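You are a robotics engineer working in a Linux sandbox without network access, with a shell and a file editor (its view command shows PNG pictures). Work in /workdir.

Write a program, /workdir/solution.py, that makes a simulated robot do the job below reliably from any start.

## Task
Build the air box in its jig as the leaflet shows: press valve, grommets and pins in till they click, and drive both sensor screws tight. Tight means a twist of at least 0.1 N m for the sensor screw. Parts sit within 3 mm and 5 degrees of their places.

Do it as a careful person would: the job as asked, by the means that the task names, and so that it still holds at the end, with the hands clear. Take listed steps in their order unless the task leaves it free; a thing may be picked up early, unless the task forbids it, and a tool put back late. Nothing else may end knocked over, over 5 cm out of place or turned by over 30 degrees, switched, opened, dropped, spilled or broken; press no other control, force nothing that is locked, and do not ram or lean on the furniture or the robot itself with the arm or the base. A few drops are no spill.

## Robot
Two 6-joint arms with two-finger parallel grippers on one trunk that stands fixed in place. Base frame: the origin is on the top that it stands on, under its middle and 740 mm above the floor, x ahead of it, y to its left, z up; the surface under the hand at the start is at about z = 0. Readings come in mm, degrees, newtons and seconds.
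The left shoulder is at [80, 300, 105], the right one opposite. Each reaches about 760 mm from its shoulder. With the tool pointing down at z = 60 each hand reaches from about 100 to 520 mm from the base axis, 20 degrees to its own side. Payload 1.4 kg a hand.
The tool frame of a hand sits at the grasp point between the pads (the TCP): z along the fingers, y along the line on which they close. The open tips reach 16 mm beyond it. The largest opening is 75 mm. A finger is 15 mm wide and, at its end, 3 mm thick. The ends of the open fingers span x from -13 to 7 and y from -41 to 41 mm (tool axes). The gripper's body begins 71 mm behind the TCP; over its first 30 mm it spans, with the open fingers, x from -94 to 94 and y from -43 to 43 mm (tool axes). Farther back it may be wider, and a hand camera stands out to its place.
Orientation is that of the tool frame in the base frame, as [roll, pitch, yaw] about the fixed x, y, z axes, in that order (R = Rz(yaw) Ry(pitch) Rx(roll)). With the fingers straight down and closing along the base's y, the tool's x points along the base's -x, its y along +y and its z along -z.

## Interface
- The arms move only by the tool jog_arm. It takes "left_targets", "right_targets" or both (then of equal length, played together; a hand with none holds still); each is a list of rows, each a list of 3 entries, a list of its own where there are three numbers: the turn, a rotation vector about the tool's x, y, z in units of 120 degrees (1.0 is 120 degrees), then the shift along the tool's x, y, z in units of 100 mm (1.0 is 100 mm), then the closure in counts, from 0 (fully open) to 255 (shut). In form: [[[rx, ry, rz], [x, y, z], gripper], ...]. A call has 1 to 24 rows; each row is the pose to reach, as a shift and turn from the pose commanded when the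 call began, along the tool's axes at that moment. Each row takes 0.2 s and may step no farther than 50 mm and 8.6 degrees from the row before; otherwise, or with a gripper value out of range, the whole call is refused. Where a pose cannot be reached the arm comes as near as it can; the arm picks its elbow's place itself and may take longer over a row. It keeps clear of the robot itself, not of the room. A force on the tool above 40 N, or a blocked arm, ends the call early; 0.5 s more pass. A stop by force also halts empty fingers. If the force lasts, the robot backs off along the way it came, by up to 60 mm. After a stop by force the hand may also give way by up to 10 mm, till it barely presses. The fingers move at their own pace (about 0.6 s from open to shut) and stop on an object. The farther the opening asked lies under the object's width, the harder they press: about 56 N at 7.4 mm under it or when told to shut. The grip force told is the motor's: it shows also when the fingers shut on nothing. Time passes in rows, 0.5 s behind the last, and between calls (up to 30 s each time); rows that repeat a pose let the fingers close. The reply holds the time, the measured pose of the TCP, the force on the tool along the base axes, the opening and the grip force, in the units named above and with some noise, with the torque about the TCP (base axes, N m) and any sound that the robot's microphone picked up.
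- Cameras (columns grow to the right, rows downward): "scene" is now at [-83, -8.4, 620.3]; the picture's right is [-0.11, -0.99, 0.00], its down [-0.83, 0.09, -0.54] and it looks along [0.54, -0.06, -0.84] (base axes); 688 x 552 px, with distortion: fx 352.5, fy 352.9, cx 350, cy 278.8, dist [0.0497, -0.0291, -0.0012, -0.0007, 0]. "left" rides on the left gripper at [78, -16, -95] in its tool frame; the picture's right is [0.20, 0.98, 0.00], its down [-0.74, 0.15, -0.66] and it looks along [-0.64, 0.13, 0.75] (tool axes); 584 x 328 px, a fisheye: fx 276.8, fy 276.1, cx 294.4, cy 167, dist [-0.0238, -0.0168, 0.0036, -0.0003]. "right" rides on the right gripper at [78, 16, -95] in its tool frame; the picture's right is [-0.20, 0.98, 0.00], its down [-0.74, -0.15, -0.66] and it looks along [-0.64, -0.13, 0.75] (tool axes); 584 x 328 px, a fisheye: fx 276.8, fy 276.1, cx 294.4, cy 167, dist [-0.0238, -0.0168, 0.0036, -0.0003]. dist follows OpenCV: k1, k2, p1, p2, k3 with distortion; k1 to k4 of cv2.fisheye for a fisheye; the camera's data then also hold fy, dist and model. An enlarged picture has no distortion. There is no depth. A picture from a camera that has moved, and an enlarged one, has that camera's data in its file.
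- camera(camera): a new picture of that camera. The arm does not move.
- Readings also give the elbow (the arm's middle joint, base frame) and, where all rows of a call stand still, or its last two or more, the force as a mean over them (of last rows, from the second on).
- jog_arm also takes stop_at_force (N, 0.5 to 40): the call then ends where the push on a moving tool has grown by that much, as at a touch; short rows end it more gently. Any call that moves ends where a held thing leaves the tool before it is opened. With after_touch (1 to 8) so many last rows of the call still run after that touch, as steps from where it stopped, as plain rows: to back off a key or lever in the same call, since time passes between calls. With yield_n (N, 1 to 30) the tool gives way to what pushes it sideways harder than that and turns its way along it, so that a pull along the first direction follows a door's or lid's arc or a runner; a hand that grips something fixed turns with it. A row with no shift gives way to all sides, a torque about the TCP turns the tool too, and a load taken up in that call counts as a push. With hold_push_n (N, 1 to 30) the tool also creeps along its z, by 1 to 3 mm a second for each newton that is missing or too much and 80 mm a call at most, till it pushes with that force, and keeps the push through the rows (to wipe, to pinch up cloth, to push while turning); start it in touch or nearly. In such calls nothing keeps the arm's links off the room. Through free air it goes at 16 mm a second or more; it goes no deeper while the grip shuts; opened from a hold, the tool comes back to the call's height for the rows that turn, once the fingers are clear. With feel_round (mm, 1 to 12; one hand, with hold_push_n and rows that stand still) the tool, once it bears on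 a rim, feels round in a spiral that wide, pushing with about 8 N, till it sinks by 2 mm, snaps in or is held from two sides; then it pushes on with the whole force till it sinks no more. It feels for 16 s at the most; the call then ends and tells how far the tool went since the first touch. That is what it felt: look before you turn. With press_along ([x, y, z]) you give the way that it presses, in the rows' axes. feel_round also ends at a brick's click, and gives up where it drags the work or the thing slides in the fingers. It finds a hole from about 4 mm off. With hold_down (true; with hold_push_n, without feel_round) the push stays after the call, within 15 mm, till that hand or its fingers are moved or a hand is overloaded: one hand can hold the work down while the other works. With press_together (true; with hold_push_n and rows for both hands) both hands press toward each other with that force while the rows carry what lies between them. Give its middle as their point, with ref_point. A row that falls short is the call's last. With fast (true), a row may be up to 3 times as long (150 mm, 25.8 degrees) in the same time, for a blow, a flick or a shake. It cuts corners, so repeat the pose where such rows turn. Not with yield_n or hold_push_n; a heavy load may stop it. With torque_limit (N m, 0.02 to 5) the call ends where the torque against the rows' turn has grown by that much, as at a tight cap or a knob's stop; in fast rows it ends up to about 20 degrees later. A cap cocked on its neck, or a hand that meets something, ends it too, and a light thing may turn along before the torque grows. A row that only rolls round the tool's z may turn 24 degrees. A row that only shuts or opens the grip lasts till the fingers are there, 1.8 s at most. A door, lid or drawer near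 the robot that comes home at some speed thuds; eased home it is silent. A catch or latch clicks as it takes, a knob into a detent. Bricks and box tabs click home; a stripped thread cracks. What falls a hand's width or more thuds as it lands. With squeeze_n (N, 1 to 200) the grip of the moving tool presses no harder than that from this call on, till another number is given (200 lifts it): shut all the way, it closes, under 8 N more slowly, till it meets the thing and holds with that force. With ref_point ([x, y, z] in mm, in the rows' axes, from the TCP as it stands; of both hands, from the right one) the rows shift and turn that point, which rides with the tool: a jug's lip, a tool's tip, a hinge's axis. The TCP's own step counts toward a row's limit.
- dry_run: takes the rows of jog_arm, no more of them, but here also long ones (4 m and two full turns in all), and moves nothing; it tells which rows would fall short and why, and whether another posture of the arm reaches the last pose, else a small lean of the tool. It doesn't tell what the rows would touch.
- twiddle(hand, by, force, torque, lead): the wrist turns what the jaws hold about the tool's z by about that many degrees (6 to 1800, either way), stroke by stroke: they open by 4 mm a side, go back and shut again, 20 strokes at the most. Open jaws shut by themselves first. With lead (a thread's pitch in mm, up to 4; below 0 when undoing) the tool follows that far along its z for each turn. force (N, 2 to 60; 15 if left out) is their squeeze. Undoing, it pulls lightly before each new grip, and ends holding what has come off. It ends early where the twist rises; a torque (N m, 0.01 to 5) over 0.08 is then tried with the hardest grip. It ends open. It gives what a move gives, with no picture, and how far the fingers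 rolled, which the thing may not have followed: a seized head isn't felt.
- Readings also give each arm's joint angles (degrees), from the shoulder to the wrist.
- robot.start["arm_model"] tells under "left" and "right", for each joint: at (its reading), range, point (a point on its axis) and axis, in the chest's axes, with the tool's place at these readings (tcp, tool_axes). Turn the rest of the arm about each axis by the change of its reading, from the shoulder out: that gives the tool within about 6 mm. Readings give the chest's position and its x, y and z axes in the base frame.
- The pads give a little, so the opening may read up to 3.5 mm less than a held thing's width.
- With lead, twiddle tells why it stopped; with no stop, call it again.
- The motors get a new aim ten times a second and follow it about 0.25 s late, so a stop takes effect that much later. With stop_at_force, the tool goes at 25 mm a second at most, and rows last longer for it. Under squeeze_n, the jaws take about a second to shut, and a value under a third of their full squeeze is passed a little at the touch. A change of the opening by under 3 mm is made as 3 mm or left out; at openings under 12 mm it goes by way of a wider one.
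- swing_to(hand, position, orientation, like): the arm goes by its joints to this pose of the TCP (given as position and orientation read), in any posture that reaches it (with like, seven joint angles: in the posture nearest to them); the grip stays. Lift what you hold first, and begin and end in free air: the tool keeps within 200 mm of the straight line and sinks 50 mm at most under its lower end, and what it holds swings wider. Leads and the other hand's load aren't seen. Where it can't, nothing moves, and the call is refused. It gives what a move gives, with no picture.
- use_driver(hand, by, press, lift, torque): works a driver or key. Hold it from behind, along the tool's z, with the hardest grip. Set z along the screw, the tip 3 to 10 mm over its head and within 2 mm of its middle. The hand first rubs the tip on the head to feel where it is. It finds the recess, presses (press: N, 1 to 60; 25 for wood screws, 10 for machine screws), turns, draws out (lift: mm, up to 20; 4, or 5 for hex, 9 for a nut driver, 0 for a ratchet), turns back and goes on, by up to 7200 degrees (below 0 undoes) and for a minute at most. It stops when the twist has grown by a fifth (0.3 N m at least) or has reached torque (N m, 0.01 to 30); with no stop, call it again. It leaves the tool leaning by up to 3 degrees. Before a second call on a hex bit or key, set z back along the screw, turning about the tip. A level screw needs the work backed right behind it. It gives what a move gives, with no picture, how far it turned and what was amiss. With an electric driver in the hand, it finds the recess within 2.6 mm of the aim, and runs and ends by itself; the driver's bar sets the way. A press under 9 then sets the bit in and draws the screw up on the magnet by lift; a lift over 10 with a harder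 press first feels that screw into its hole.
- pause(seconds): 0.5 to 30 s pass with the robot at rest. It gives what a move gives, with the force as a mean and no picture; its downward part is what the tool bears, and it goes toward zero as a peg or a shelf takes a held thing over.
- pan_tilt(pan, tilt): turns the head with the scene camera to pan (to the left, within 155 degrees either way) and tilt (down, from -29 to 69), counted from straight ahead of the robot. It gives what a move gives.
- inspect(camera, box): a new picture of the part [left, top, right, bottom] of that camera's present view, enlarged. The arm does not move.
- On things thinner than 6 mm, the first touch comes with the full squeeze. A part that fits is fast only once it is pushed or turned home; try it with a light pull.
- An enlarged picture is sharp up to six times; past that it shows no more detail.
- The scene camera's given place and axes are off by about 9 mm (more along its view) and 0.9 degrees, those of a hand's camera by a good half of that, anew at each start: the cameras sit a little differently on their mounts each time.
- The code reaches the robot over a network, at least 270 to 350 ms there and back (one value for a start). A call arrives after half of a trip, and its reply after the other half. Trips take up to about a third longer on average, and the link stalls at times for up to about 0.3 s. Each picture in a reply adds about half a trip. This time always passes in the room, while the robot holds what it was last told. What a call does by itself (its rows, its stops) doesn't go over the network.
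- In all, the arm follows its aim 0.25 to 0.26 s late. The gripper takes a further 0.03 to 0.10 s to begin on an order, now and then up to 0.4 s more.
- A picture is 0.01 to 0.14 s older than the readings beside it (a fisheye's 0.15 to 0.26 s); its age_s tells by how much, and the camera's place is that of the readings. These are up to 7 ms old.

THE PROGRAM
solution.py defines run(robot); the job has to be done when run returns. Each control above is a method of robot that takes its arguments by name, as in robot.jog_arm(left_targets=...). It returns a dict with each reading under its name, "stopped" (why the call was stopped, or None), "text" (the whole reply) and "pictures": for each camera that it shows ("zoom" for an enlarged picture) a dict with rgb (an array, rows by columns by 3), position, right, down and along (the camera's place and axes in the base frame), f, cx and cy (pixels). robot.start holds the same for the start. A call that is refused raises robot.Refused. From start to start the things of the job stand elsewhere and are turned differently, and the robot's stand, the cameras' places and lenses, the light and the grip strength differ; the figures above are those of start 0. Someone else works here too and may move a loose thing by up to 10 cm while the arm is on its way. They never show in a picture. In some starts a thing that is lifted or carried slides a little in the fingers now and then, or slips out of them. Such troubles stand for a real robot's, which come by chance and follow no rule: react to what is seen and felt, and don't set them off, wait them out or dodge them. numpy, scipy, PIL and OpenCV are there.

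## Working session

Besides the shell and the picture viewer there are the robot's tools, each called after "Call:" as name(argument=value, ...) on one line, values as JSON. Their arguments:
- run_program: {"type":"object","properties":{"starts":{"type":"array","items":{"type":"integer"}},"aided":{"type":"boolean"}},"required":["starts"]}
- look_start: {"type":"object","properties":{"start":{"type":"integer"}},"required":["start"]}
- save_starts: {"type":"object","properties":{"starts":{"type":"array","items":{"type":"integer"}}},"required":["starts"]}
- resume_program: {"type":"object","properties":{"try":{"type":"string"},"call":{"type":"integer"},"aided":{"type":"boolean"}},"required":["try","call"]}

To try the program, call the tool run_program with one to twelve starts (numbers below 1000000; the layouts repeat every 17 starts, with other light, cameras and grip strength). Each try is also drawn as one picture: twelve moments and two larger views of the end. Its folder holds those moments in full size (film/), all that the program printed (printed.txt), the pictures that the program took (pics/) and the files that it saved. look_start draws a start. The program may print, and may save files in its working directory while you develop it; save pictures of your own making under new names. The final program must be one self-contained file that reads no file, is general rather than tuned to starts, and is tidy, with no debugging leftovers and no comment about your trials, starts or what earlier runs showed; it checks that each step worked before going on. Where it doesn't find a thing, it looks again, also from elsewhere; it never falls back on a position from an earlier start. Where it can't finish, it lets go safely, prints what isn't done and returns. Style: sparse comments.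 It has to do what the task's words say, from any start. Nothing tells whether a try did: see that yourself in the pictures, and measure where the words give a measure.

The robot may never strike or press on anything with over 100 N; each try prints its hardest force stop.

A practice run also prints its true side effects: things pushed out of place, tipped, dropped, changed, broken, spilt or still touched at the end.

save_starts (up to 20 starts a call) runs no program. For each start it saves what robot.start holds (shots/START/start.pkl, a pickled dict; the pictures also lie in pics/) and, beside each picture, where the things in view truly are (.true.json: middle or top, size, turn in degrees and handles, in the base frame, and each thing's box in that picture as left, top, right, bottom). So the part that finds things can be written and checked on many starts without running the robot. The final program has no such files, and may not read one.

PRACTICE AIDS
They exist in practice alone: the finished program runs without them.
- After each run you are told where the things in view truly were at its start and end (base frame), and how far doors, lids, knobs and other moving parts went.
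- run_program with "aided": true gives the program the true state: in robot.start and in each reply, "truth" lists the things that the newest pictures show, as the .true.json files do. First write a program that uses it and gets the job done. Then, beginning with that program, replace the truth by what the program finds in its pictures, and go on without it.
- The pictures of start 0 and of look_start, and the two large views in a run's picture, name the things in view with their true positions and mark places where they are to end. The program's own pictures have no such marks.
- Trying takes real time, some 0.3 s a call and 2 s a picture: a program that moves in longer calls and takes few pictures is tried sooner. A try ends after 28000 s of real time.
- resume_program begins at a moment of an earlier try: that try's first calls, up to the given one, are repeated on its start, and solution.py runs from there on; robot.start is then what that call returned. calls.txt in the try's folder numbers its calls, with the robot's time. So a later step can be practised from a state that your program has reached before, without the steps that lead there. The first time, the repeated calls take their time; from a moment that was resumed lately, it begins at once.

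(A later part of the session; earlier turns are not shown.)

```bash
cd /workdir; cat src/h_hands.py
```

```text
# ---------------------------------------------------------------- seeing and moving with a hand

SURE = spread((.3, .3, .2, .1, .1, .1))


class Lost(Setback):
    """A part is not where it was thought to be."""

    def __init__(self, part):
        super().__init__(f'the {part.kind} is not where it was')
        self.part = part


class Cramped(Setback):
    """There is no room for the hand."""


class Hunch:
    """What a held part may be off by against its seat, most of all along the camera's ray, as weighted samples."""

    def __init__(self, seat, ray, doubt, chance):
        doubt = doubt * chance.choice((1, 2), (3000, 1), p=(.8, .2))
        self.errors = doubt * (chance.normal(0, .8, (3000, 3)) + chance.normal(0, 1.8, (3000, 1)) * ray)
        self.seat, self.weights = seat, np.full(3000, 1 / 3000)

    def best_aim(self):
        """The shift that is likeliest to find the seat, and how unsure its height is."""
        hits = distance.cdist(self.errors[:500, :2], self.errors[:, :2]) < self.seat.mouth - .3
        shares = hits[np.argmax(hits @ self.weights)] * self.weights
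        error = np.average(self.errors, 0, shares)
        return -error, math.sqrt(np.average((self.errors[:, 2] - error[2]) ** 2, 0, shares))

    def enters(self, off):
        return .01 + .9 * expit((self.seat.mouth - norm((self.errors + off)[:, :2], axis=1)) / .3)

    def weigh(self, likelihoods):
        total = self.weights @ likelihoods
        self.weights = self.weights * likelihoods / total
        return total

    def felt(self, off, stop):
        """Takes in where the part came to rest; gives the chance that it is in its seat, no higher than stop."""
        heights, depth = self.errors[:, 2] + off[2], self.seat.depth

        def anywhere(low, high):
            return expit((heights - low) * 2) * expit((high - heights) * 2) / (high - low)

        inside = self.enters(off) * anywhere(-2, stop)
        caught = .3 * np.exp(-.6 * (heights - depth) ** 2) + .3 * anywhere(stop, depth + 2) + 3e-4
        return self.weights @ inside / self.weigh(inside + (1 - .9 * self.enters(off)) * caught)


class Hand(Arm):
    """An arm that knows the bench."""

    def __init__(self, robot, name, bench):
        super().__init__(robot, name)
        self.bench, self.is_parked, self.grey = bench, False, np.zeros(3)
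        self.handicap = {kind: np.zeros(len(grips.poses)) for kind, grips in GRIPS.items()}
        self.grip = self.taken = self.grip_width = self.source = None
        self.chance = np.random.default_rng(1)

    def call(self, control, **arguments):
        try:
            super().call(control, **arguments)
        except Stopped as stop:
            if self.held and 'left the tool' in str(stop):
                self.lose()
            raise

    def lose(self):
        part, self.held = self.held, None
        raise Lost(part)

    def around(self):
        """All that may hide something from the camera."""
        if self.held:
            self.held.T = self.T @ self.grip
        return self.bench.things + [Thing(fingers_shape(self.width), self.T)]

    def load(self):
        if self.held:
            shape = self.held.shape
            return apply(self.grip, shape.points[::1 + len(shape.points) // 150])

    def high(self, azimuth):
        """A posture above all things, as near to this azimuth as the pole allows."""
        return np.array([self.side * max(self.side * azimuth, -40), -5, 85, 65, 0, 0.])

    def travel(self, goal, opening=None, then=()):
        """Goes to these readings along a way that is clear, provided that the postures then are allowed as well."""
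        if np.isnan([goal, *then]).any():
            raise Setback('out of reach')
        if self.is_parked:
            self.is_parked = False
            self.play([self.high(self.q[0]), self.high(goal[0])])
        widest = max(self.width, opening or 0)
        chain = route(self, self.q, goal, self.bench.ground(self.held), widest, self.load())
        if chain is None:
            raise Setback('no clear way')
        pace = 26 if self.held and self.held.kind in LARGE else 38

        def eased(length):
            t = np.linspace(0, 1, math.ceil(length / pace + 2.5) + 1)[1:]
            ramp = min(.5, 2.5 / len(t))
            return length * np.interp(t, *zip(*[(u, np.clip(u, 0, ramp) ** 2 / (2 * ramp) + np.clip(u - ramp, 0, None)
                                                 - np.clip(u - 1 + ramp, 0, None) ** 2 / (2 * ramp))
                                                for u in np.linspace(0, 1, 50)])) / (1 - ramp)

        path = resample(chain, eased)[0]
        self.check(np.array([*path[::-1 - len(path) // 12][::-1], *then]), widest)
        self.steer(path, rest=3, opening=opening)

    def rise(self, height):
        self.steer(climb(self, self.q, np.linspace(0, height, 5)[1:])[1:])

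    def park(self):
        """Swings the arm out of the head's view."""
        if not self.held and self.squeeze > 5 and self.width > 3:
            self.let_go()
        if not self.is_parked:
            try:
                self.travel(self.high(self.q[0]))
            except Setback:
                self.rise(80)
            self.play([self.high(self.q[0]), self.high(145 * self.side), np.array([145 * self.side, 25, 60, 85, 0, 0])])
            self.is_parked = True

    def find_eye(self, views):
        """Where the camera sits on the hand, from how the open fingers show in it."""
        fingers = Thing(fingers_shape(self.width), inv(self.eye))
        fingers.cov = spread((8, 8, 12, .7, .7, .7))
        for view in views:
            view.T = pose()
        if len(views) == 1:
            starts = []
            for depth in range(-20, 21, 4):
                fingers.T = shifted(inv(self.given_eye), inv(self.given_eye)[:3, 3] * depth / 125)
                points, tangents = views[0].visible(fingers, (), 200)
                shifts = np.c_[grid(16, 1.), np.zeros(len(grid(16, 1.)))]
                scores = views[0].scores(apply(fingers.T, points), tangents @ fingers.T[:3, :3].T, shifts, 3)
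                starts.append((scores.max(), shifted(fingers.T, shifts[scores.argmax()])))
            fit_best(views[0], fingers, (), [T for _, T in sorted(starts, key=lambda s: -s[0])[:4]])
        fingers.T = pose(fingers.T[:3, 3], inv(self.given_eye)[:3, :3])
        refine([(view, fingers) for view in views], [fingers], (), (3, 2, 1.5, 1, 1))
        self.eye = inv(fingers.T)
        return views[-1].support(fingers)[0]

    def landmarks(self, view, others, unsure=()):
        return [t for t in self.bench.all(*PLATES, *LARGE) + [t for t in self.bench.fitted if t.kind == 'sensor']
                if t is not self.held and t not in unsure and len(view.visible(t, others)[0]) > 30]

    def lock_on(self, view, others, unsure):
        """Brings the camera near to its true pose, from several starts unless one of them fits well."""
        start, results = view.T, []
        view.cov = view.cov + spread((1.5, 1.5, 1.5, .25, .25, .25))
        doubt = math.sqrt(np.linalg.eigvalsh(view.cov[3:, 3:]).max())
        for k, view.T in enumerate([start] + scattered(start, .6 * view.cov, 8)):
            marks = self.landmarks(view, others, unsure)
            if marks:
                if k:
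                    aim_view(view, marks, others, 4 * doubt + .5, np.linspace(-2, 2, 5) * min(doubt, 2.5))
                refine([(view, t) for t in marks], [view], others, (8, 5, 5, 3, 3, 1.5)[2 * (doubt < .7):] + (1.5,), [start])
                scores = np.array([view.support(t, others, 1.5 + (doubt > .7)) for t in marks])
                results.append((np.average(scores[:, 0], weights=scores[:, 1] + 1) + .02 * (k == 0), view.T))
            if not results or max(r[0] for r in results) > (.65 if k > 1 else .72 if k else .85):
                break
        view.T = max(results, key=lambda r: r[0])[1] if results else start

    def locate(self, view, others, unsure=()):
        """Fits the camera and the large things in view to one another; gives those that were seen."""
        view.T, view.cov, _ = self.camera()
        prior = view.T
        self.lock_on(view, others, unsure)
        if self.calibrated:
            self.P[self.LOCAL, self.LOCAL] += np.diag(between(prior, view.T) ** 2) / 2
        view.cov, marks = self.camera()[1], self.landmarks(view, others, unsure)
        while marks:
            free = [view] + marks
            before = [x.T for x in free]
            cov = refine([(view, t) for t in marks], free, others, means=[prior] + before[1:])
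            seen = [t for t in marks if view.support(t, others)[0] > .45]
            if len(seen) == len(marks):
                self.learn(view.T, cov[:6, :6])
                for k, t in enumerate(marks, 1):
                    t.cov = cov[6 * k:6 * k + 6, 6 * k:6 * k + 6] * .9 + .1 * t.cov + .3 * SURE
                break
            for x, T in zip(free, before):
                x.T = T
            marks = seen
        view.T = self.camera()[0]
        return marks

    def outlooks(self, points, farthest):
        """Postures high over the bench, and which of the points the camera would have before it in each."""
        q = self.chance.uniform((-60, -10, 60, 35, -40, -90), (100, 50, 140, 82, 40, 90), (3000, 6)) * (self.side, 1, 1, 1, 1, 1)
        q = q[self.bench.ground().clearance(self, q, OPEN, care=3) > 45]
        cameras = self.frames(q)[-1] @ self.eye
        p = (points - cameras[:, None, :3, 3]) @ cameras[:, :3, :3]
        return q, (norm(p[..., :2], axis=2) < .5 * p[..., 2]) & (p[..., 2] < farthest)

    def calibrate(self):
        """Looks at the large things from several postures, until the hand's true place is known."""
        views, good = [], 0
        q, shown = self.outlooks(np.vstack([apply(t.T, t.shape.points[::len(t.shape.points) // 40])
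                                            for t in self.bench.all(*PLATES, *LARGE)]), 430)
        counts = np.sort(shown.sum(1))[::-1]
        q = q[np.argsort(-shown.sum(1))[:np.clip(np.sum(counts > .4 * counts[0]), 12, 150)]]
        for _ in range(9):
            gains = [np.linalg.slogdet(J @ self.P @ J.T + SURE)[1] for J in (self.model(x)[1] for x in q)]
            k = np.argmax(gains - norm(q - self.q, axis=1) / 80)
            self.travel(q[k], OPEN)
            q = np.delete(q, k, 0)
            view = self.picture(self.T[:3, 3])
            if self.find_eye(views + [view]) > .5:
                views.append(view)
                good += bool(self.locate(view, self.around()))
            if good >= 4:
                self.calibrated = True
                return
        raise Setback(f'the {self.name} hand does not find itself in its pictures')

    def look(self, *unsure, near=None):
        """Fits the hand's place and its load's to a picture, and to an enlarged one of a small load or of a point."""
        view = self.picture(self.T[:3, 3])
        self.grey = grey_point(view, self.grey)
        if self.held and self.held.kind in SMALL:
            near = apply(self.T @ self.grip, self.held.shape.middle)
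        if near is not None:
            self.locate(view, self.around(), unsure)
            view = self.picture(near, 45)
        if self.held:
            self.see_grip(view)
        self.locate(view, self.around(), unsure)
        return view

    def sweep(self, points):
        """Looks for the missing small parts at these points; gives the points that the hand cannot see."""
        q, shown = self.outlooks(points, 330)
        worth = np.ones(len(points))
        while (shown @ worth).max(initial=0) > 6 and any(map(self.bench.missing, SMALL)):
            k = np.argmax(shown @ worth / (1 + norm(q - self.q, axis=1) / 300))
            self.travel(q[k], OPEN)
            view, others = self.look(), self.around()
            self.bench.find_table(from_above(view, coloured(view, 'mat', self.grey)))
            self.bench.find_small([view], self.picture, self.grey, others[-1:])
            worth[shown[k]] *= .4 * hidden(view.T[:3, 3], points[shown[k]], others)
            shown[k] = False
        return points[worth > 0]

    def see_grip(self, view):
        """Finds how the load sits between the fingers, starting from how it was taken."""
        part, others = self.held, self.around()
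        if self.width < self.grip_width - 4.5:
            self.lose()
        if len(view.visible(part, others)[0]) < .6 * len(view.visible(part, others[-1:])[0]):
            return
        between_pads, part.T = self.T @ pose(PAD, rx(-90)), self.T @ self.taken
        before, lever, ray = part.T, carried(part.T[:3, 3] - apply(self.T, PAD)), unit(part.middle - view.T[:3, 3])
        # Seen end on, a round part shows little of how it leans.
        free = .1 if part.kind in HEADS and abs(ray @ before[:3, 2]) > .9 else 1
        part.cov = lever @ spread(np.r_[1.5, .7, 1.5, free * np.array([1.5, 3, 1.5])], self.T) @ lever.T
        starts = [before] + best_of(search(view, part, others, 3, (-3 * free, 0, 3 * free), 2, between_pads), 2)
        support = near = fit_best(view, part, others, starts, .005)
        if support < .7:
            best, part.T = part.T, before
            turns = np.arange(-60, 61, 3 if part.kind in LARGE else 6) if free == 1 else [0]
            support = fit_best(view, part, others, best_of(search(view, part, others, 12, turns, 5, between_pads), 5))
            if support < near + .15:
                support, part.T = near, best
        if support > (.68 if part.kind in LARGE and support == near else .5):
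            moved = part.middle - apply(before, part.shape.middle)
            slid = norm(np.r_[np.cross(ray, moved), between(before, part.T)[3:] / 2]) > 3.5
            if part.kind not in LARGE and not slid:
                # One picture tells little of how far away a small thing is.
                part.T = shifted(part.T, -.8 * (ray @ moved) * ray)
            self.grip = inv(self.T) @ part.T
            self.taken = self.grip if slid else self.taken
        self.around()

    def see_part(self, part):
        """Finds a loose part again near where it was; tells whether it lies much as was thought."""
        view = self.look(part, near=part.middle if part.kind == 'screw' else None)
        others, large, before = self.around(), part.kind in LARGE, part.T
        part.cov = spread((3, 3, 1, .3, .3, 2) if large else (3, 3, .6, 1.5, 1.5, 8))
        upright = part.kind in HEADS and abs(part.T[2, 2]) > .95
        turns = [0] if upright else (-4, -2, 0, 2, 4) if large else range(-30, 31, 6)
        support = fit_best(view, part, others, best_of(search(view, part, others, 10, turns, 3), 3))
        if support < .8 and not large:
            rival, match = self.bench.match(view, part.kind, view.project(apply(before, part.shape.middle)),
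                                            self.bench.ground(*self.bench.loose(*SMALL)), [t for t in others if t is not part])
            if rival > support + .05:
                support, part.T = rival, match.T
< truncated lines 296-339 >
...n ('housing', 'cover', 'screw')
                             or self.bench.colour_share(view, part, self.grey, others) > .3):
            return True
        part.T = before
        return False

    def tool_for(self, part, T, G, width, push=0., lift=30., slack=3.5, like=None):
        """The best tool pose for holding a part by the grip G with the part at T; one much like a known one will do."""
        grips = Grips([(G, width, 0.)], GRIPS[part.kind].angles)
        tools = T @ grips.turns @ G
        changes = np.array([norm(between(self.T if like is None else like, tool)) for tool in tools])
        if like is not None and changes.min() < 7:
            return tools[changes.argmin()]
        costs = grip_costs(self, part.kind, T, self.bench.ground(part), push, lift, grips, slack)[0]
        if not np.isfinite(costs.min()):
            raise Cramped(f'no room for the hand at the {part.kind}')
        return tools[np.argmin(costs + changes * (.001 if like is None else .2))]

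    def way_in(self, part, tool, width):
        """The tool's pose, shifted aside if need be, and the opening that keep the fingers farthest from a part."""
        spares = opening_for(part.kind, width) - width - np.array([0, 3.5, 7])
        gaps, tools, openings = map(np.array, zip(*[
            (gap, tool @ pose((0, side * (spare / 2 - gap), 0)), width + spare)
            for spare in spares for gap in np.linspace(spare / 2, .4, 6) for side in (1, -1)]))
        ground, q = self.bench.ground(part), self.reach(tools)
        k = np.argmax(gaps - sum(9 * ~(ground.clearance(self, q, openings, care=care) > -3) for care in (0, -1)))
        return tools[k], openings[k]

    def pick(self, part, k, slack):
        """Takes a part up by its k-th grip, unless it turns out to lie otherwise than planned."""
        G, width = GRIPS[part.kind].poses[k], GRIPS[part.kind].widths[k]
        tool = self.tool_for(part, part.T, G, width, slack=slack)
        above = max(30, apply(part.T, part.shape.corners)[:, 2].max() + 12 - apply(tool, TIP)[:, 2].min())
        self.travel(climb(self, self.joints(tool), [above])[1], opening_for(part.kind, width), [self.joints(tool)])
        if not self.see_part(part):
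            return
        tool, opening = self.way_in(part, self.tool_for(part, part.T, G, width, slack=slack, like=tool), width)
        self.line(raised(tool, above - 16), opening=opening)
        self.settle(raised(tool, above - 16), weights=np.diag([1, 1, .3, .3, .3, .3]), within=1, tries=2)
        self.line(tool, 7)
        for within in (1, 2.5):
            self.settle(tool, weights=np.diag([1, 1, 1, .3, .3, .3]), within=within, tries=2)
        off = between(inv(G), inv(self.T) @ tool @ inv(G)) * (1, 0, 1, 0, 1, 0)
        self.shut()
        if not width - 4 < self.width < width + 3:
            self.let_go()
            raise Lost(part)
        self.held, self.grip_width, self.source = part, width, part.T
        self.grip = self.taken = nudged(inv(G), off)
        self.rise(28)
        self.look()

    def shut(self):
        """Shuts the fingers; their knock on a thin wall may stop the call."""
        try:
            self.fingers(0)
        except Stopped:
            self.fingers(0)

    def let_go(self, rise=30):
        part, self.held = self.held, None
        if part:
            part.T = self.T @ self.grip
        self.bench.jostle()
        self.open_up(max(self.width + 7, 12))
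        self.rise(rise)

    def set_down(self, T):
        part = self.held
        tool = self.tool_for(part, T, inv(self.grip), self.grip_width)
        self.travel(self.joints(raised(tool, 22)), then=[self.joints(tool)])
        self.look()
        tool = self.tool_for(part, T, inv(self.grip), self.grip_width, like=tool)
        self.line(raised(tool, 5), 8)
        self.settle(raised(tool, 5), weights=np.diag([.3, .3, 1, .4, .4, .1]), within=1, tries=2)
        self.line(raised(tool, -1), 3)
        self.let_go()
        part.T = T

    def insert(self, host, seat, goal):
        """Feels the held part into its seat, presses it as hard as the grip allows and lets go; tells whether it clicked."""
        part, place, self.sounds = self.held, inv(host.T) @ goal, ''
        tool = self.tool_for(part, goal, inv(self.grip), self.grip_width, seat.push, seat.lift)
        self.travel(self.joints(raised(tool, seat.lift)), then=[self.joints(tool)])
        for doubt in (1, 1.4, 1.8):
            for first in (True, False):
                self.look()
                tool = self.tool_for(part, host.T @ place, inv(self.grip), self.grip_width, lift=seat.depth + 3, like=tool)
                if first:
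                    self.line(raised(tool, seat.depth + 7), 8)
            if self.feel_way(tool, seat, host.T[:3, 1] * (-1 if seat.at[1] > 0 else 1), doubt):
                self.let_go(min(seat.lift + 10, 30))
                return self.clicked
            self.bench.jostle()
            self.line(raised(tool, seat.depth + 9), free=False)
        raise Setback(f'the {part.kind} does not go in')

    def feel_way(self, tool, seat, inward, doubt):
        """Tries the held part at the likeliest places round the tool's pose at home; tells whether it went in.

        Where the picture leaves its height open, a long shank first touches the face beside the hole.
        """
        tip = apply(self.grip, (0, 0, self.held.shape.corners[:, 2].min()))
        hunch = Hunch(seat, tool[:3, :3] @ unit(tip - self.eye[:3, 3]), doubt, self.chance)

        def off():
            return apply(self.T, tip) - apply(tool, tip) + .6 * UP

        for attempt in range(8):
            shift, unsure = hunch.best_aim()
            beside = not attempt and (seat.kind == 'screw' or seat.kind == 'pin' and unsure > 1.2)
            aim = shifted(tool, shift + beside * 6.5 * inward)
            if seat.kind == 'housing':
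                self.cant_in(aim, seat.depth)
            else:
                self.tap(aim, tip, seat.depth, unsure)
            tapped, small = off(), seat.kind in SMALL
            if beside:
                self.stir(aim, tip, 1, 2.5, 0)
            for turn in range(6 * (not beside)):
                if not small and off()[2] - shift[2] < seat.depth - (4 if turn else 2):
                    with suppress(Stopped):
                        self.line(raised(aim, -1), 5, free=False)
                height = off()[2] - shift[2]
                if not small and height < min(seat.stop, 5):
                    break
                self.stir(aim, tip, np.clip(height + 1.5, 1, 7), 2.5 * small, 1.5 if seat.push else 1.1)
                now = off()[2] - shift[2]
                if self.clicked or now < 1.2 or now > height - 2 and (turn or seat.push or now > seat.depth - 2):
                    break
            likely = hunch.felt(off(), seat.stop)
            if seat.push and likely > .15 and not self.clicked:
                if not self.press(aim, tip, seat.push) and likely < .5:
                    return False
            if self.clicked or likely > (.9 if small and not seat.push else .5):
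                return True
            hunch.weigh(1 - .9 * hunch.enters(tapped))
        return False

    @property
    def clicked(self):
        return bool(re.search('snap|click', self.sounds))

    def tap(self, tool, tip, depth, unsure):
        """Brings the held part over the mouth of its seat, and lowers it a little way in with one joint alone."""
        kind, over = self.held.kind, 4 + 1.3 * unsure
        q = self.joints(raised(tool, depth - 1))
        rate = jacobian(self.frames(q), apply(tool, tip))[2, 1]
        above = self.model(q + (0, over / rate, 0, 0, 0, 0))[0]
        self.line(above, 4, free=self.T[2, 3] > above[2, 3] - 2)
        self.settle(above, tip, np.diag([1, 1, .25, 1, 1, 1.3] if kind in LARGE else [1, 1, .25, .2, .2, .02 if kind in HEADS else .4]),
                    .6, 4)
        sink = (apply(tool, tip)[2] + depth - 4.5 - .7 * unsure - apply(self.T, tip)[2]) / rate
        with suppress(Stopped):
            self.steer([self.q + (0, sink * k / 4, 0, 0, 0, 0) for k in (1, 2, 3, 4)], free=False)

    def cant_in(self, tool, depth):
        """Lowers a held box corner first between its stops, pushes it into that corner and levels it."""
        box = tool @ self.grip

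        def canted(x, y, share=1.):
            return box @ pose(R=rot((-5 * share * y, 3 * share * x, 0))) @ inv(self.grip)

        corner = max(itertools.product((-1, 1), repeat=2),
                     key=lambda c: min(leeway(self.reach(raised(canted(*c), depth + 12))), 10) + 4 * self.chance.random())
        way = box[:3, :2] @ corner
        above = shifted(canted(*corner), (depth + 12) * UP - 4.5 * way)
        self.line(above, 4)
        self.settle(above, self.grip[:3, 3], np.diag([1, 1, .25, 1, 1, 1.3]), 1, 3)
        push = wind_up(self.frames(self.q), way, box[:3, 3])
        with suppress(Stopped):
            self.line(raised(above, -15), 4, free=False)
            self.line(shifted(canted(*corner), (depth - 4) * UP + 2 * way), 1.5, free=False, push=push)
            self.line(shifted(tool, (depth - 9) * UP + 1.5 * way), 1, free=False, push=push)

    def stir(self, tool, tip, sink, force, sway):
        """Lowers a point of the tool and bears down on it, while a sideways force goes round to free it from edges."""
        point = apply(self.T, tip)
        start = shifted(tool, point - apply(tool, tip))
        path = [self.joints(raised(start, -sink * min(k / 8, 1))) for k in range(1, 12)]
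        forces = [rz(50 * k) @ (sway * (k < 9), 0, -force) for k in range(11)]
        with suppress(Stopped):
            self.steer(path, rest=1, free=False, push=wind_up(self.frames(self.q), np.array(forces), point))

    def press(self, tool, tip, most):
        """Pushes a point of the tool down, harder and harder, until something clicks; tells whether it kept its footing."""
        point, home = apply(self.T, tip), apply(tool, tip)
        q = self.joints(shifted(tool, point - home - np.clip(point[2] - home[2], 0, 6) * UP))
        with suppress(Stopped):
            for force in np.linspace(0, most, math.ceil(most / 7) + 1)[1:]:
                self.steer([q], rest=3, free=False, push=wind_up(self.frames(q), -force * UP, point))
                now = apply(self.T, tip)
                footing = norm((now - point)[:2]) < 9 and now[2] > home[2] - 7 - .45 * force
                if self.clicked or not footing:
                    return self.clicked or footing
        return True

    def touch_for(self, part, force):
        """The cost and the pose of the shut fingers for pressing on a part's top."""
        T = pose(apply(part.T, TOPS[part.kind]))
        costs = grip_costs(self, part.kind, T, self.bench.ground(), force, 15, TOUCHES, 2.5)
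        k, s = np.unravel_index(costs.argmin(), costs.shape)
        return costs[k, s], T @ TOUCHES.turns[s] @ TOUCHES.poses[k]

    def push_down(self, part, force, high):
        """Presses a part that stands this high with the shut fingers; tells whether it clicked."""
        tool = self.touch_for(part, force)[1]
        tip, self.sounds = apply(inv(tool) @ part.T, TOPS[part.kind]), ''
        self.travel(self.joints(raised(tool, 14)), 0, [self.joints(tool)])
        self.look()
        self.line(raised(tool, 4), 6)
        self.settle(raised(tool, 4), tip, np.diag([1, 1, .3, .1, .1, .1]), .8, 3)
        self.line(raised(tool, -2.5), 3, free=False)
        self.stir(tool, tip, 2, 4, 1.5)
        self.press(raised(tool, -high - 1), tip, force)
        self.bench.jostle()
        self.steer([self.q], rest=0, free=False)
        self.rise(25)
        return self.clicked

    def turn_screw(self, cover, hole, tools, height, turn, push, firm):
        """Turns a screw whose head is this high over the flange, stroke by stroke; tells whether its twist got firm."""
        tools, middle = inv(cover.T) @ tools, len(tools) // 2
        self.travel(climb(self, self.joints(cover.T @ tools[middle]), [height + 16])[1], ROUND_SCREW)
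        self.look(near=apply(cover.T, (*hole, FLANGE)))
        tools, foot = cover.T @ tools, apply(cover.T, (*hole, FLANGE))
        self.line(raised(tools[middle], height + 7))
        self.settle(raised(tools[middle], height + 7), apply(inv(tools[middle]), foot), np.diag([1, 1, .3, .3, .3, .1]), .6, 4)
        steps = np.linspace(0, len(tools) - 1, math.ceil(len(tools) / 1.75)).round().astype(int)
        level = np.array([self.joints(T) for T in tools[steps]])
        rates = np.array([[self.joints(shifted(T, v)) for T in tools[steps]] for v in np.eye(3)]) - level
        bear = np.array([wind_up(self.frames(q), -push * UP, foot) for q in level])
        fix, trim, idle, twists, misses = np.zeros(3), 0, None, np.zeros(5), 0
        try:
            while turn > 0 and misses < 3:
                # A sinking screw would drag the tips onto the flange; a seated one is gripped as deep as can be,
                # in short strokes that end well clear of the sensor.
                low, seated = height < 4.2, twists.max() > firm
                aim = (trim + (-.3 if seated else max(height - 1.8, 1.4))) * UP
                last = min(round(.65 * (len(steps) - 1)), 4) if seated else len(steps) - 1
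                path = level + np.tensordot(aim + fix, rates, 1)
                lifted = path + (2.5 * low + 1.5 * seated) * rates[2]
                if idle is None:
                    self.steer([lifted[len(path) // 2]], free=False)
                    self.stroke(lifted[len(path) // 2:], ROUND_SCREW)
                    idle = self.twist
                here = np.argmin(norm(path - self.q, axis=1))
                self.stroke([path[here], *lifted[:here][::-1], path[0]], ROUND_SCREW)
                fix = np.clip(fix - .5 * (apply(self.T @ inv(tools[0]), foot) - foot - aim), (-2, -2, low - 2), 2)
                if self.stroke(path[:last + 1], 0, bear[1:last + 1] * (not low)) and 7 < self.width < 11.5:
                    twists = np.r_[twists[1:], (self.twist - idle) * (height < 2)]
                    height, misses = max(0, height - STROKE_STEP * steps[last] / 360), 0
                else:
                    trim, misses = trim + (.7 if self.width > 7 else -.7), misses + 1
                turn = min(turn, 280 if seated and not height else math.inf) - STROKE_STEP * steps[last]
                if np.sum(twists > firm) == 4:
                    return True
            return False
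        finally:
            self.open_up(ROUND_SCREW)
            self.rise(20)

    def stroke(self, path, opening, push=0.):
        """Sets the fingers to an opening at the first posture, then follows the rest; tells whether it got through."""
        aims = list(np.array(path[1:]) + [self.lag(way) for way in ways_along(path)] + push)
        with suppress(Stopped):
            self.play([path[0] + self.lag(0)] * 2 + aims + aims[-1:] * 2, [min(self.opening, opening)] + [opening] * (len(aims) + 3))
            return True
```

```bash
cd /workdir; sed -n 292,342p src/h_hands.py; cat src/i_job.py
```

```text
            rival, match = self.bench.match(view, part.kind, view.project(apply(before, part.shape.middle)),
                                            self.bench.ground(*self.bench.loose(*SMALL)), [t for t in others if t is not part])
            if rival > support + .05:
                support, part.T = rival, match.T
        if support < .5:
            part.T = before
            self.bench.mistakes.append(part.middle)
            raise Lost(part)
        if large:
            self.locate(view, others)
        return angle(part.T[:3, 2], before[:3, 2]) < 15 and norm(between(before, part.T)[:3]) < 15

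    def vantage(self, part, shunned=()):
        """The cost and the readings of the best posture for seeing a part from aslant, away from the shunned places."""
        T = pose(part.middle * (1, 1, 0) + (apply(part.T, part.shape.corners)[:, 2].max() + 30) * UP)
        costs = grip_costs(self, part.kind, T, self.bench.ground(), lift=0, grips=TOUCHES)
        tools = (T @ TOUCHES.turns[None] @ TOUCHES.poses[:, None])[np.isfinite(costs)]
        if not len(tools):
            return np.inf, None
        q, eyes = self.reach(tools), (tools @ self.eye)[:, :3, 3]
        costs = (costs[np.isfinite(costs)] / 2 + np.abs([angle(eye - part.middle, UP) - 45 for eye in eyes]) / 8
                 + norm(q - self.q, axis=1) / 150 + sum(np.maximum(90 - norm(eyes - p, axis=1), 0) / 8 for p in shunned))
        points = apply(part.T, part.shape.points[::1 + len(part.shape.points) // 60])
        points = points[points[:, 2] > part.middle[2]]
        others = [t for t in self.bench.things if t is not part]
        for k, index in enumerate(np.argsort(costs)):
            costs[index] += 8 * (hidden(eyes[index], points, others).mean() if k < 40 else 1)
        return costs.min(), q[costs.argmin()]

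    def gauge(self, view, part, home, highest):
        """Fits a part that should be in its seat, be it high or leaning; tells whether it is there."""
        before, others, round_, screw = part.T, self.around(), part.kind in HEADS, part.kind == 'screw'
        part.T, part.cov = home, spread((.5, .5, 4, 1.5, 1.5, .1) if round_ else (1.5, 1.5, 3, 1.5, 1.5, 1.5))
        heights = np.r_[0:17:1.5 if round_ else 3, -1.5:-8 * screw:-1.5]
        starts = [raised(home, height) for height in heights[heights <= highest]]
        starts += [] if round_ else best_of(search(view, part, others, 6, (-3, 0, 3), 2), 2)
        support = fit_best(view, part, others, starts, .003)
        if support < .72 and highest > 0:
            straight, found, tip = part.T, [], pose(part.shape.corners[:, 2].min() * UP)
            for way, tilt, height in itertools.product(
                    range(0, 360, 30), (10, 20, 30, 42) if screw else (10, 20) if round_ else (3, 6), (3.5, 9)):
                part.T = raised(home @ tip @ pose(R=rot(rz(way) @ (tilt, 0, 0))) @ inv(tip), height)
                found += search(view, part, others, 1.5 if round_ else 3)
            lever = carried(-tip[:3, 3])
            part.cov = lever @ spread((.7, .7, 2, 4, 4, .1) if round_ else (2, 2, 3, 4, 4, 2)) @ lever.T
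            leaning = fit_best(view, part, others, best_of(found, 6))
            support, part.T = (leaning, part.T) if leaning > support + .12 else (support, straight)
        if support > .5 and (part.kind in ('housing', 'cover', 'screw')
                             or self.bench.colour_share(view, part, self.grey, others) > .3):
            return True
        part.T = before


# ---------------------------------------------------------------- the job

class Job:
    def __init__(self, robot):
        self.bench = Bench(robot)
        self.hands = [Hand(robot, name, self.bench) for name in ('left', 'right')]
        self.hand, self.tried, self.seated = None, set(), {}

    def steps(self):
        return ([('find the parts', self.take_stock)]
                + [(f'fit the {seat.kind}', partial(self.fit, seat)) for seat in SEATS]
                + [('tighten a screw', partial(self.tighten, seat)) for seat in SEATS if seat.kind == 'screw'])

    def persist(self, step, tries=8):
        """Does a step, starting afresh with a look at the bench whenever it goes wrong; tells whether it got done."""
        for attempt in range(tries):
            try:
                if attempt:
                    self.recover()
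                    self.bench.survey()
                step()
                return True
            except Exception as setback:
                print('Setback:', setback)
                if isinstance(setback, Lost):
                    self.forget(setback.part)
        return False

    def forget(self, part):
        self.seated = {seat: p for seat, p in self.seated.items() if p is not part}
        self.bench.things = [t for t in self.bench.things if t is not part]
        self.bench.fitted = list(self.seated.values())

    def recover(self):
        """Puts down what is held and takes both arms away."""
        for hand in self.hands:
            if hand.held:
                self.put_away(hand)
            hand.park()

    def finish(self):
        """Leaves the hands empty and clear, whatever else went wrong."""
        for hand in self.hands:
            for _ in range(3):
                with suppress(Exception):
                    if hand.held:
                        self.put_away(hand)
            for _ in range(3):
                with suppress(Exception):
                    hand.park()

    def put_away(self, hand):
        part = hand.held
        hand.rise(15)
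        hand.look()
        ground, grips = self.bench.ground(part), Grips([(inv(hand.grip), hand.grip_width, 0.)], GRIPS[part.kind].angles)
        places = [(cost, T) for cost, T, _, _ in self.spots(part)]
        places += [(10, shifted(resting(part.kind, rz(yaw) @ part.T[:3, :3]), T[:3, 3] * (1, 1, 0)))
                   for _, T in places[::8] for yaw in (0, 45, -45, 90, -90)]
        if apply(hand.source, part.shape.corners)[:, 2].min() < 3:
            places.append((0 if part.kind in LARGE else 12, hand.source))
        if not places:
            raise Setback('no bare place on the bench')
        hand.set_down(min(places, key=lambda p: p[0] + norm(between(part.T, p[1])) / 200
                          + grip_costs(hand, part.kind, p[1], ground, grips=grips, slack=3).min())[1])

    def use(self, hand):
        """Clears the bench for this hand; tells whether it was ready for work."""
        self.hand = hand
        for other in self.hands:
            if other is not hand:
                other.park()
        if hand.calibrated:
            return True
        hand.calibrate()
        return False

    def best_hand(self, option):
        """The hand with the cheapest (cost, plan), made ready, and its plan."""
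        while True:
            (cost, plan), hand = min(((option(h), h) for h in self.hands), key=lambda o: o[0][0] + (o[1] is not self.hand))
            if not np.isfinite(cost):
                raise Setback('neither hand can get there')
            if self.use(hand):
                return hand, plan

    def watch(self, part, shunned=()):
        hand, q = self.best_hand(lambda h: h.vantage(part, shunned))
        hand.travel(q, 30)
        return hand

    def gauge(self, part, seat, highest=17):
        """How far a part is off its seat, as a nudge. Unless it stands there straight, it is looked at from two sides."""
        shunned, off = [], None
        while len(shunned) < 2 and (off is None or norm(off[3:5]) > 8):
            hand = self.watch(part, shunned)
            view = hand.look(part, near=part.middle if part.kind in SMALL else None)
            if hand.gauge(view, part, home := self.home(seat, part), highest):
                off = between(home, part.T)
            shunned.append(view.T[:3, 3])
        if off is None:
            raise Lost(part)
        return off

    def take_stock(self):
        self.recover()
        self.bench.survey()
        for screw in self.bench.loose('screw'):
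            self.watch(screw).see_part(screw)

    def sweep(self, where):
        """Looks with the hands for missing parts, at the chosen ones of the points that are not plainly bare."""
        points = SPOTS[::3, ::3][~self.bench.mat[::3, ::3]]
        points = points[(points[:, 0] > 30) & (norm(np.abs(points[:, :2]) - (60, 300), axis=1) < 560)]
        points[:, 2] = self.bench.ground().height(points) + 6
        points = points[where(points) & (points[:, 2] < 30)]
        for hand in sorted(self.hands, key=lambda h: -h.side * self.bench.one('jig').T[1, 3]):
            if len(points) > 6 and any(map(self.bench.missing, SMALL)):
                self.use(hand)
                points = hand.sweep(points)

    def home(self, seat, part=None):
        """Where a part ends; the filter fits both ways round."""
        home = self.bench.one(seat.host).T @ pose(seat.at)
        return home @ pose(R=rz(180)) if part and part.kind == 'filter' and home[:3, 0] @ part.T[:3, 0] < 0 else home

    def goals(self, seat):
        """Ways into a seat: straight, and for parts with a long shank also a little tilted."""
        home, tip = self.home(seat), pose((0, 0, SHAPES[seat.kind].corners[:, 2].min()))
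        tilts = [rot(rz(a) @ (6, 0, 0)) for a in range(0, 360, 45) if seat.kind in ('pin', 'screw')]
        return [(0, home, seat.push, seat.lift)] + [(9, home @ tip @ pose(R=R) @ inv(tip), seat.push, seat.lift) for R in tilts]

    def finished_box(self):
        """What is yet to stand in the jig."""
        things = {'jig': self.bench.one('jig')}
        for seat in SEATS:
            things[seat.kind] = Thing(SHAPES[seat.kind], things[seat.host].T @ pose(seat.at), seat.kind)
        return [things[kind] for kind in (*LARGE, 'sensor')]

    def stops(self, part):
        ground, large = self.bench.ground(part, extra=self.finished_box()), part.kind in LARGE
        spots = free_spots(ground, self.bench.mat, 58 if large else part.shape.radius, self.hands,
                           self.bench.one('jig').T[:2, 3], 24 if large else 7)
        stops = stops_for(part.kind, spots)
        for turn, way, far in itertools.product((0, 90), range(0, 360, 45), (30, 60) * large):
            T = shifted(resting(part.kind, rz(heading(part.T[:3, 0]) + turn)), part.middle * (1, 1, 0) + rz(way)[:, 0] * far)
            stops.append((T, T))
        return [(release, rest) for release, rest in stops
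                if ground.height(points := apply(rest, part.shape.points), 2).max() < 1 and self.bench.on_table(points).all()]

    def plan(self, part, goals, slack):
        return cheapest_way(self.hands, part.kind, part.T, goals, self.stops(part), self.bench.ground(part), self.hand, slack)

    def fetch(self, parts, goals):
        """Takes up the part that is easiest to bring to one of the goals; gives the hand and that goal's pose."""
        slack = 2.5
        for _ in range(14):
            ways = [(way, part) for part in parts if (way := self.plan(part, goals(), slack))]
            if not ways and slack > 8:
                break
            if not ways:
                slack *= 2
                continue
            (_, ((hand, k, T), *later)), part = min(ways, key=lambda w: w[0][0])
            if self.use(hand):
                blame = np.exp(-.1 * (np.arange(len(hand.handicap[part.kind])) - k) ** 2)
                hand.handicap[part.kind] += 3 * blame
                with suppress(Cramped):
                    hand.pick(part, k, slack + 1)
                    hand.handicap[part.kind] -= 3 * blame
                if hand.held and not later:
                    return hand, T
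                if hand.held:
                    hand.set_down(T)
                    hand.see_part(part)
                    parts = [part]
        raise Setback(f'no way to move the {parts[0].kind}')

    def in_the_way(self):
        """The parts that lie where the box is to stand, or so near that it would bar the way to them."""
        jig, box = self.bench.one('jig'), self.finished_box()
        for part in self.bench.loose('filter', 'cover'):
            if part.shape.distance(apply(inv(part.T) @ box[0].T, box[0].shape.points)).min() < 6:
                yield part
        for part in self.bench.loose(*SMALL):
            beside = np.abs(apply(inv(jig.T), part.middle)[:2]) - (148, 88)
            if np.all(beside < 8):
                yield part
            elif np.all(beside < 120):
                now, then = (min(grip_costs(hand, part.kind, part.T, ground, slack=2.5).min() for hand in self.hands)
                             for ground in (self.bench.ground(part), self.bench.ground(part, extra=box)))
                if then > now + 3:
                    yield part

    def make_room(self):
        self.sweep(lambda points: np.all(np.abs(apply(inv(self.bench.one('jig').T), points)[:, :2]) < (190, 130), 1))
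        for part in list(self.in_the_way()):
            self.clear_away(part)

    def clear_away(self, part):
        hand, T = self.fetch([part], partial(self.spots, part))
        hand.set_down(T)
        hand.see_part(part)

    def spots(self, part):
        return [(4 * (not np.allclose(release, rest)), release, 0, 30) for release, rest in self.stops(part)]

    def candidates(self, kind):
        """The loose parts of a kind, searched for if none is known."""
        if not self.bench.loose(kind):
            self.recover()
            self.bench.survey()
        if not self.bench.loose(kind) and kind in SMALL:
            self.sweep(lambda points: points[:, 0] < 660)
        if not self.bench.loose(kind):
            self.bench.mat[:] = False
            raise Setback(f'no {kind} is to be seen')
        return self.bench.loose(kind)

    def occupant(self, seat):
        """The part that an earlier attempt has left in a seat, if any."""
        part = Thing(SHAPES[seat.kind], self.home(seat), seat.kind)
        near = [t for t in self.bench.loose(seat.kind) if norm(t.middle - part.middle) < 25]
        if seat not in self.tried or not (near or self.bench.missing(seat.kind)):
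            return None
        before = self.bench.things
        self.bench.things = [t for t in before if t not in near] + [part]
        try:
            self.gauge(part, seat)
            return part
        except Lost:
            self.bench.things = before
            return near[0] if near else None

    def fit(self, seat):
        if seat in self.seated:
            return
        if seat.host != 'jig' and not self.bench.all(seat.host):
            raise Setback(f'the {seat.host} is missing')
        if seat.kind == 'housing' and seat not in self.tried:
            self.make_room()
        part = self.occupant(seat)
        for attempt in range(4):
            clicked = False
            if attempt or not part:
                if part and part.kind in HEADS:
                    self.clear_away(part)
                hand, goal = self.fetch([part] if part else self.candidates(seat.kind), partial(self.goals, seat))
                part = hand.held
                self.tried.add(seat)
                clicked = hand.insert(self.bench.one(seat.host), seat, goal)
            elif norm(between(self.home(seat), part.T)[:2]) > 6:
                continue
            if self.secure(part, seat, clicked):
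                self.seated[seat] = part
                return self.bench.fitted.append(part)
        raise Setback(f'the {seat.kind} is not home')

    def secure(self, part, seat, clicked):
        """Presses on a part's top unless it has clicked, is seen to be home or lies askew; tells whether it is home."""
        for force in (28, 36, 44, 0):
            if clicked and seat.push:
                part.T = self.home(seat)
                return True
            off = self.gauge(part, seat)
            high = off[2] + norm(off[3:5]) * DEG * part.shape.radius / 2 * (seat.kind not in HEADS)
            if norm(off[:2]) > 3 or norm(off[3:5]) > 12 or abs(off[5]) > 4 and seat.kind not in HEADS:
                return False
            if high < 1.5 and not (seat.push and force == 28):
                part.T = pose(part.T[:3, 3] - off[2] * UP, rz(off[5]) @ self.home(seat, part)[:3, :3])
                part.cov = spread((.7, .7, .3, .15, .15, .4))
                return True
            if force:
                force = force if seat.push else force / 3
                hand, _ = self.best_hand(lambda h: h.touch_for(part, force))
                clicked = hand.push_down(part, force, max(off[2], 0))
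        return False

    def tighten(self, seat):
        """Turns a screw down with the fingers, checking now and then that it sinks."""
        self.fit(seat)
        screw, cover, hole, proud = self.seated[seat], self.bench.one('cover'), seat.at[:2], seat.at[2] - FLANGE
        height, push, firm, tight = between(self.home(seat), screw.T)[2] + proud, 5, .12, False
        for attempt in range(14):
            before, height = height, max(self.gauge(screw, seat, max(height, 1) + 1.5 - proud)[2] + proud, 0)
            if tight and height < 1.2:
                return
            if attempt and height > 5 and before - height < .3:
                push = min(push + 2, 12)
            if attempt and before < .6:
                firm = max(firm - .015, .09)
            foot, ground = apply(cover.T, (*hole, FLANGE)), self.bench.ground(screw)
            hand, tools = self.best_hand(lambda h: widest_stroke(h, foot, ground, 1.5 if height > 2.4 else 3))
            turn = 800 if height > 5 else 360 * height + (-300 if height > 2.4 else 500)
            tight = hand.turn_screw(cover, hole, tools, height, turn, push, firm)
        raise Setback('the screw does not get tight')


def run(robot):
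    job = Job(robot)
    steps = job.steps()
    while steps and job.persist(steps[0][1]):
        del steps[0]
    job.finish()
    print('Not done:', ', '.join(name for name, _ in steps)) if steps else print('The air box is built.')
```

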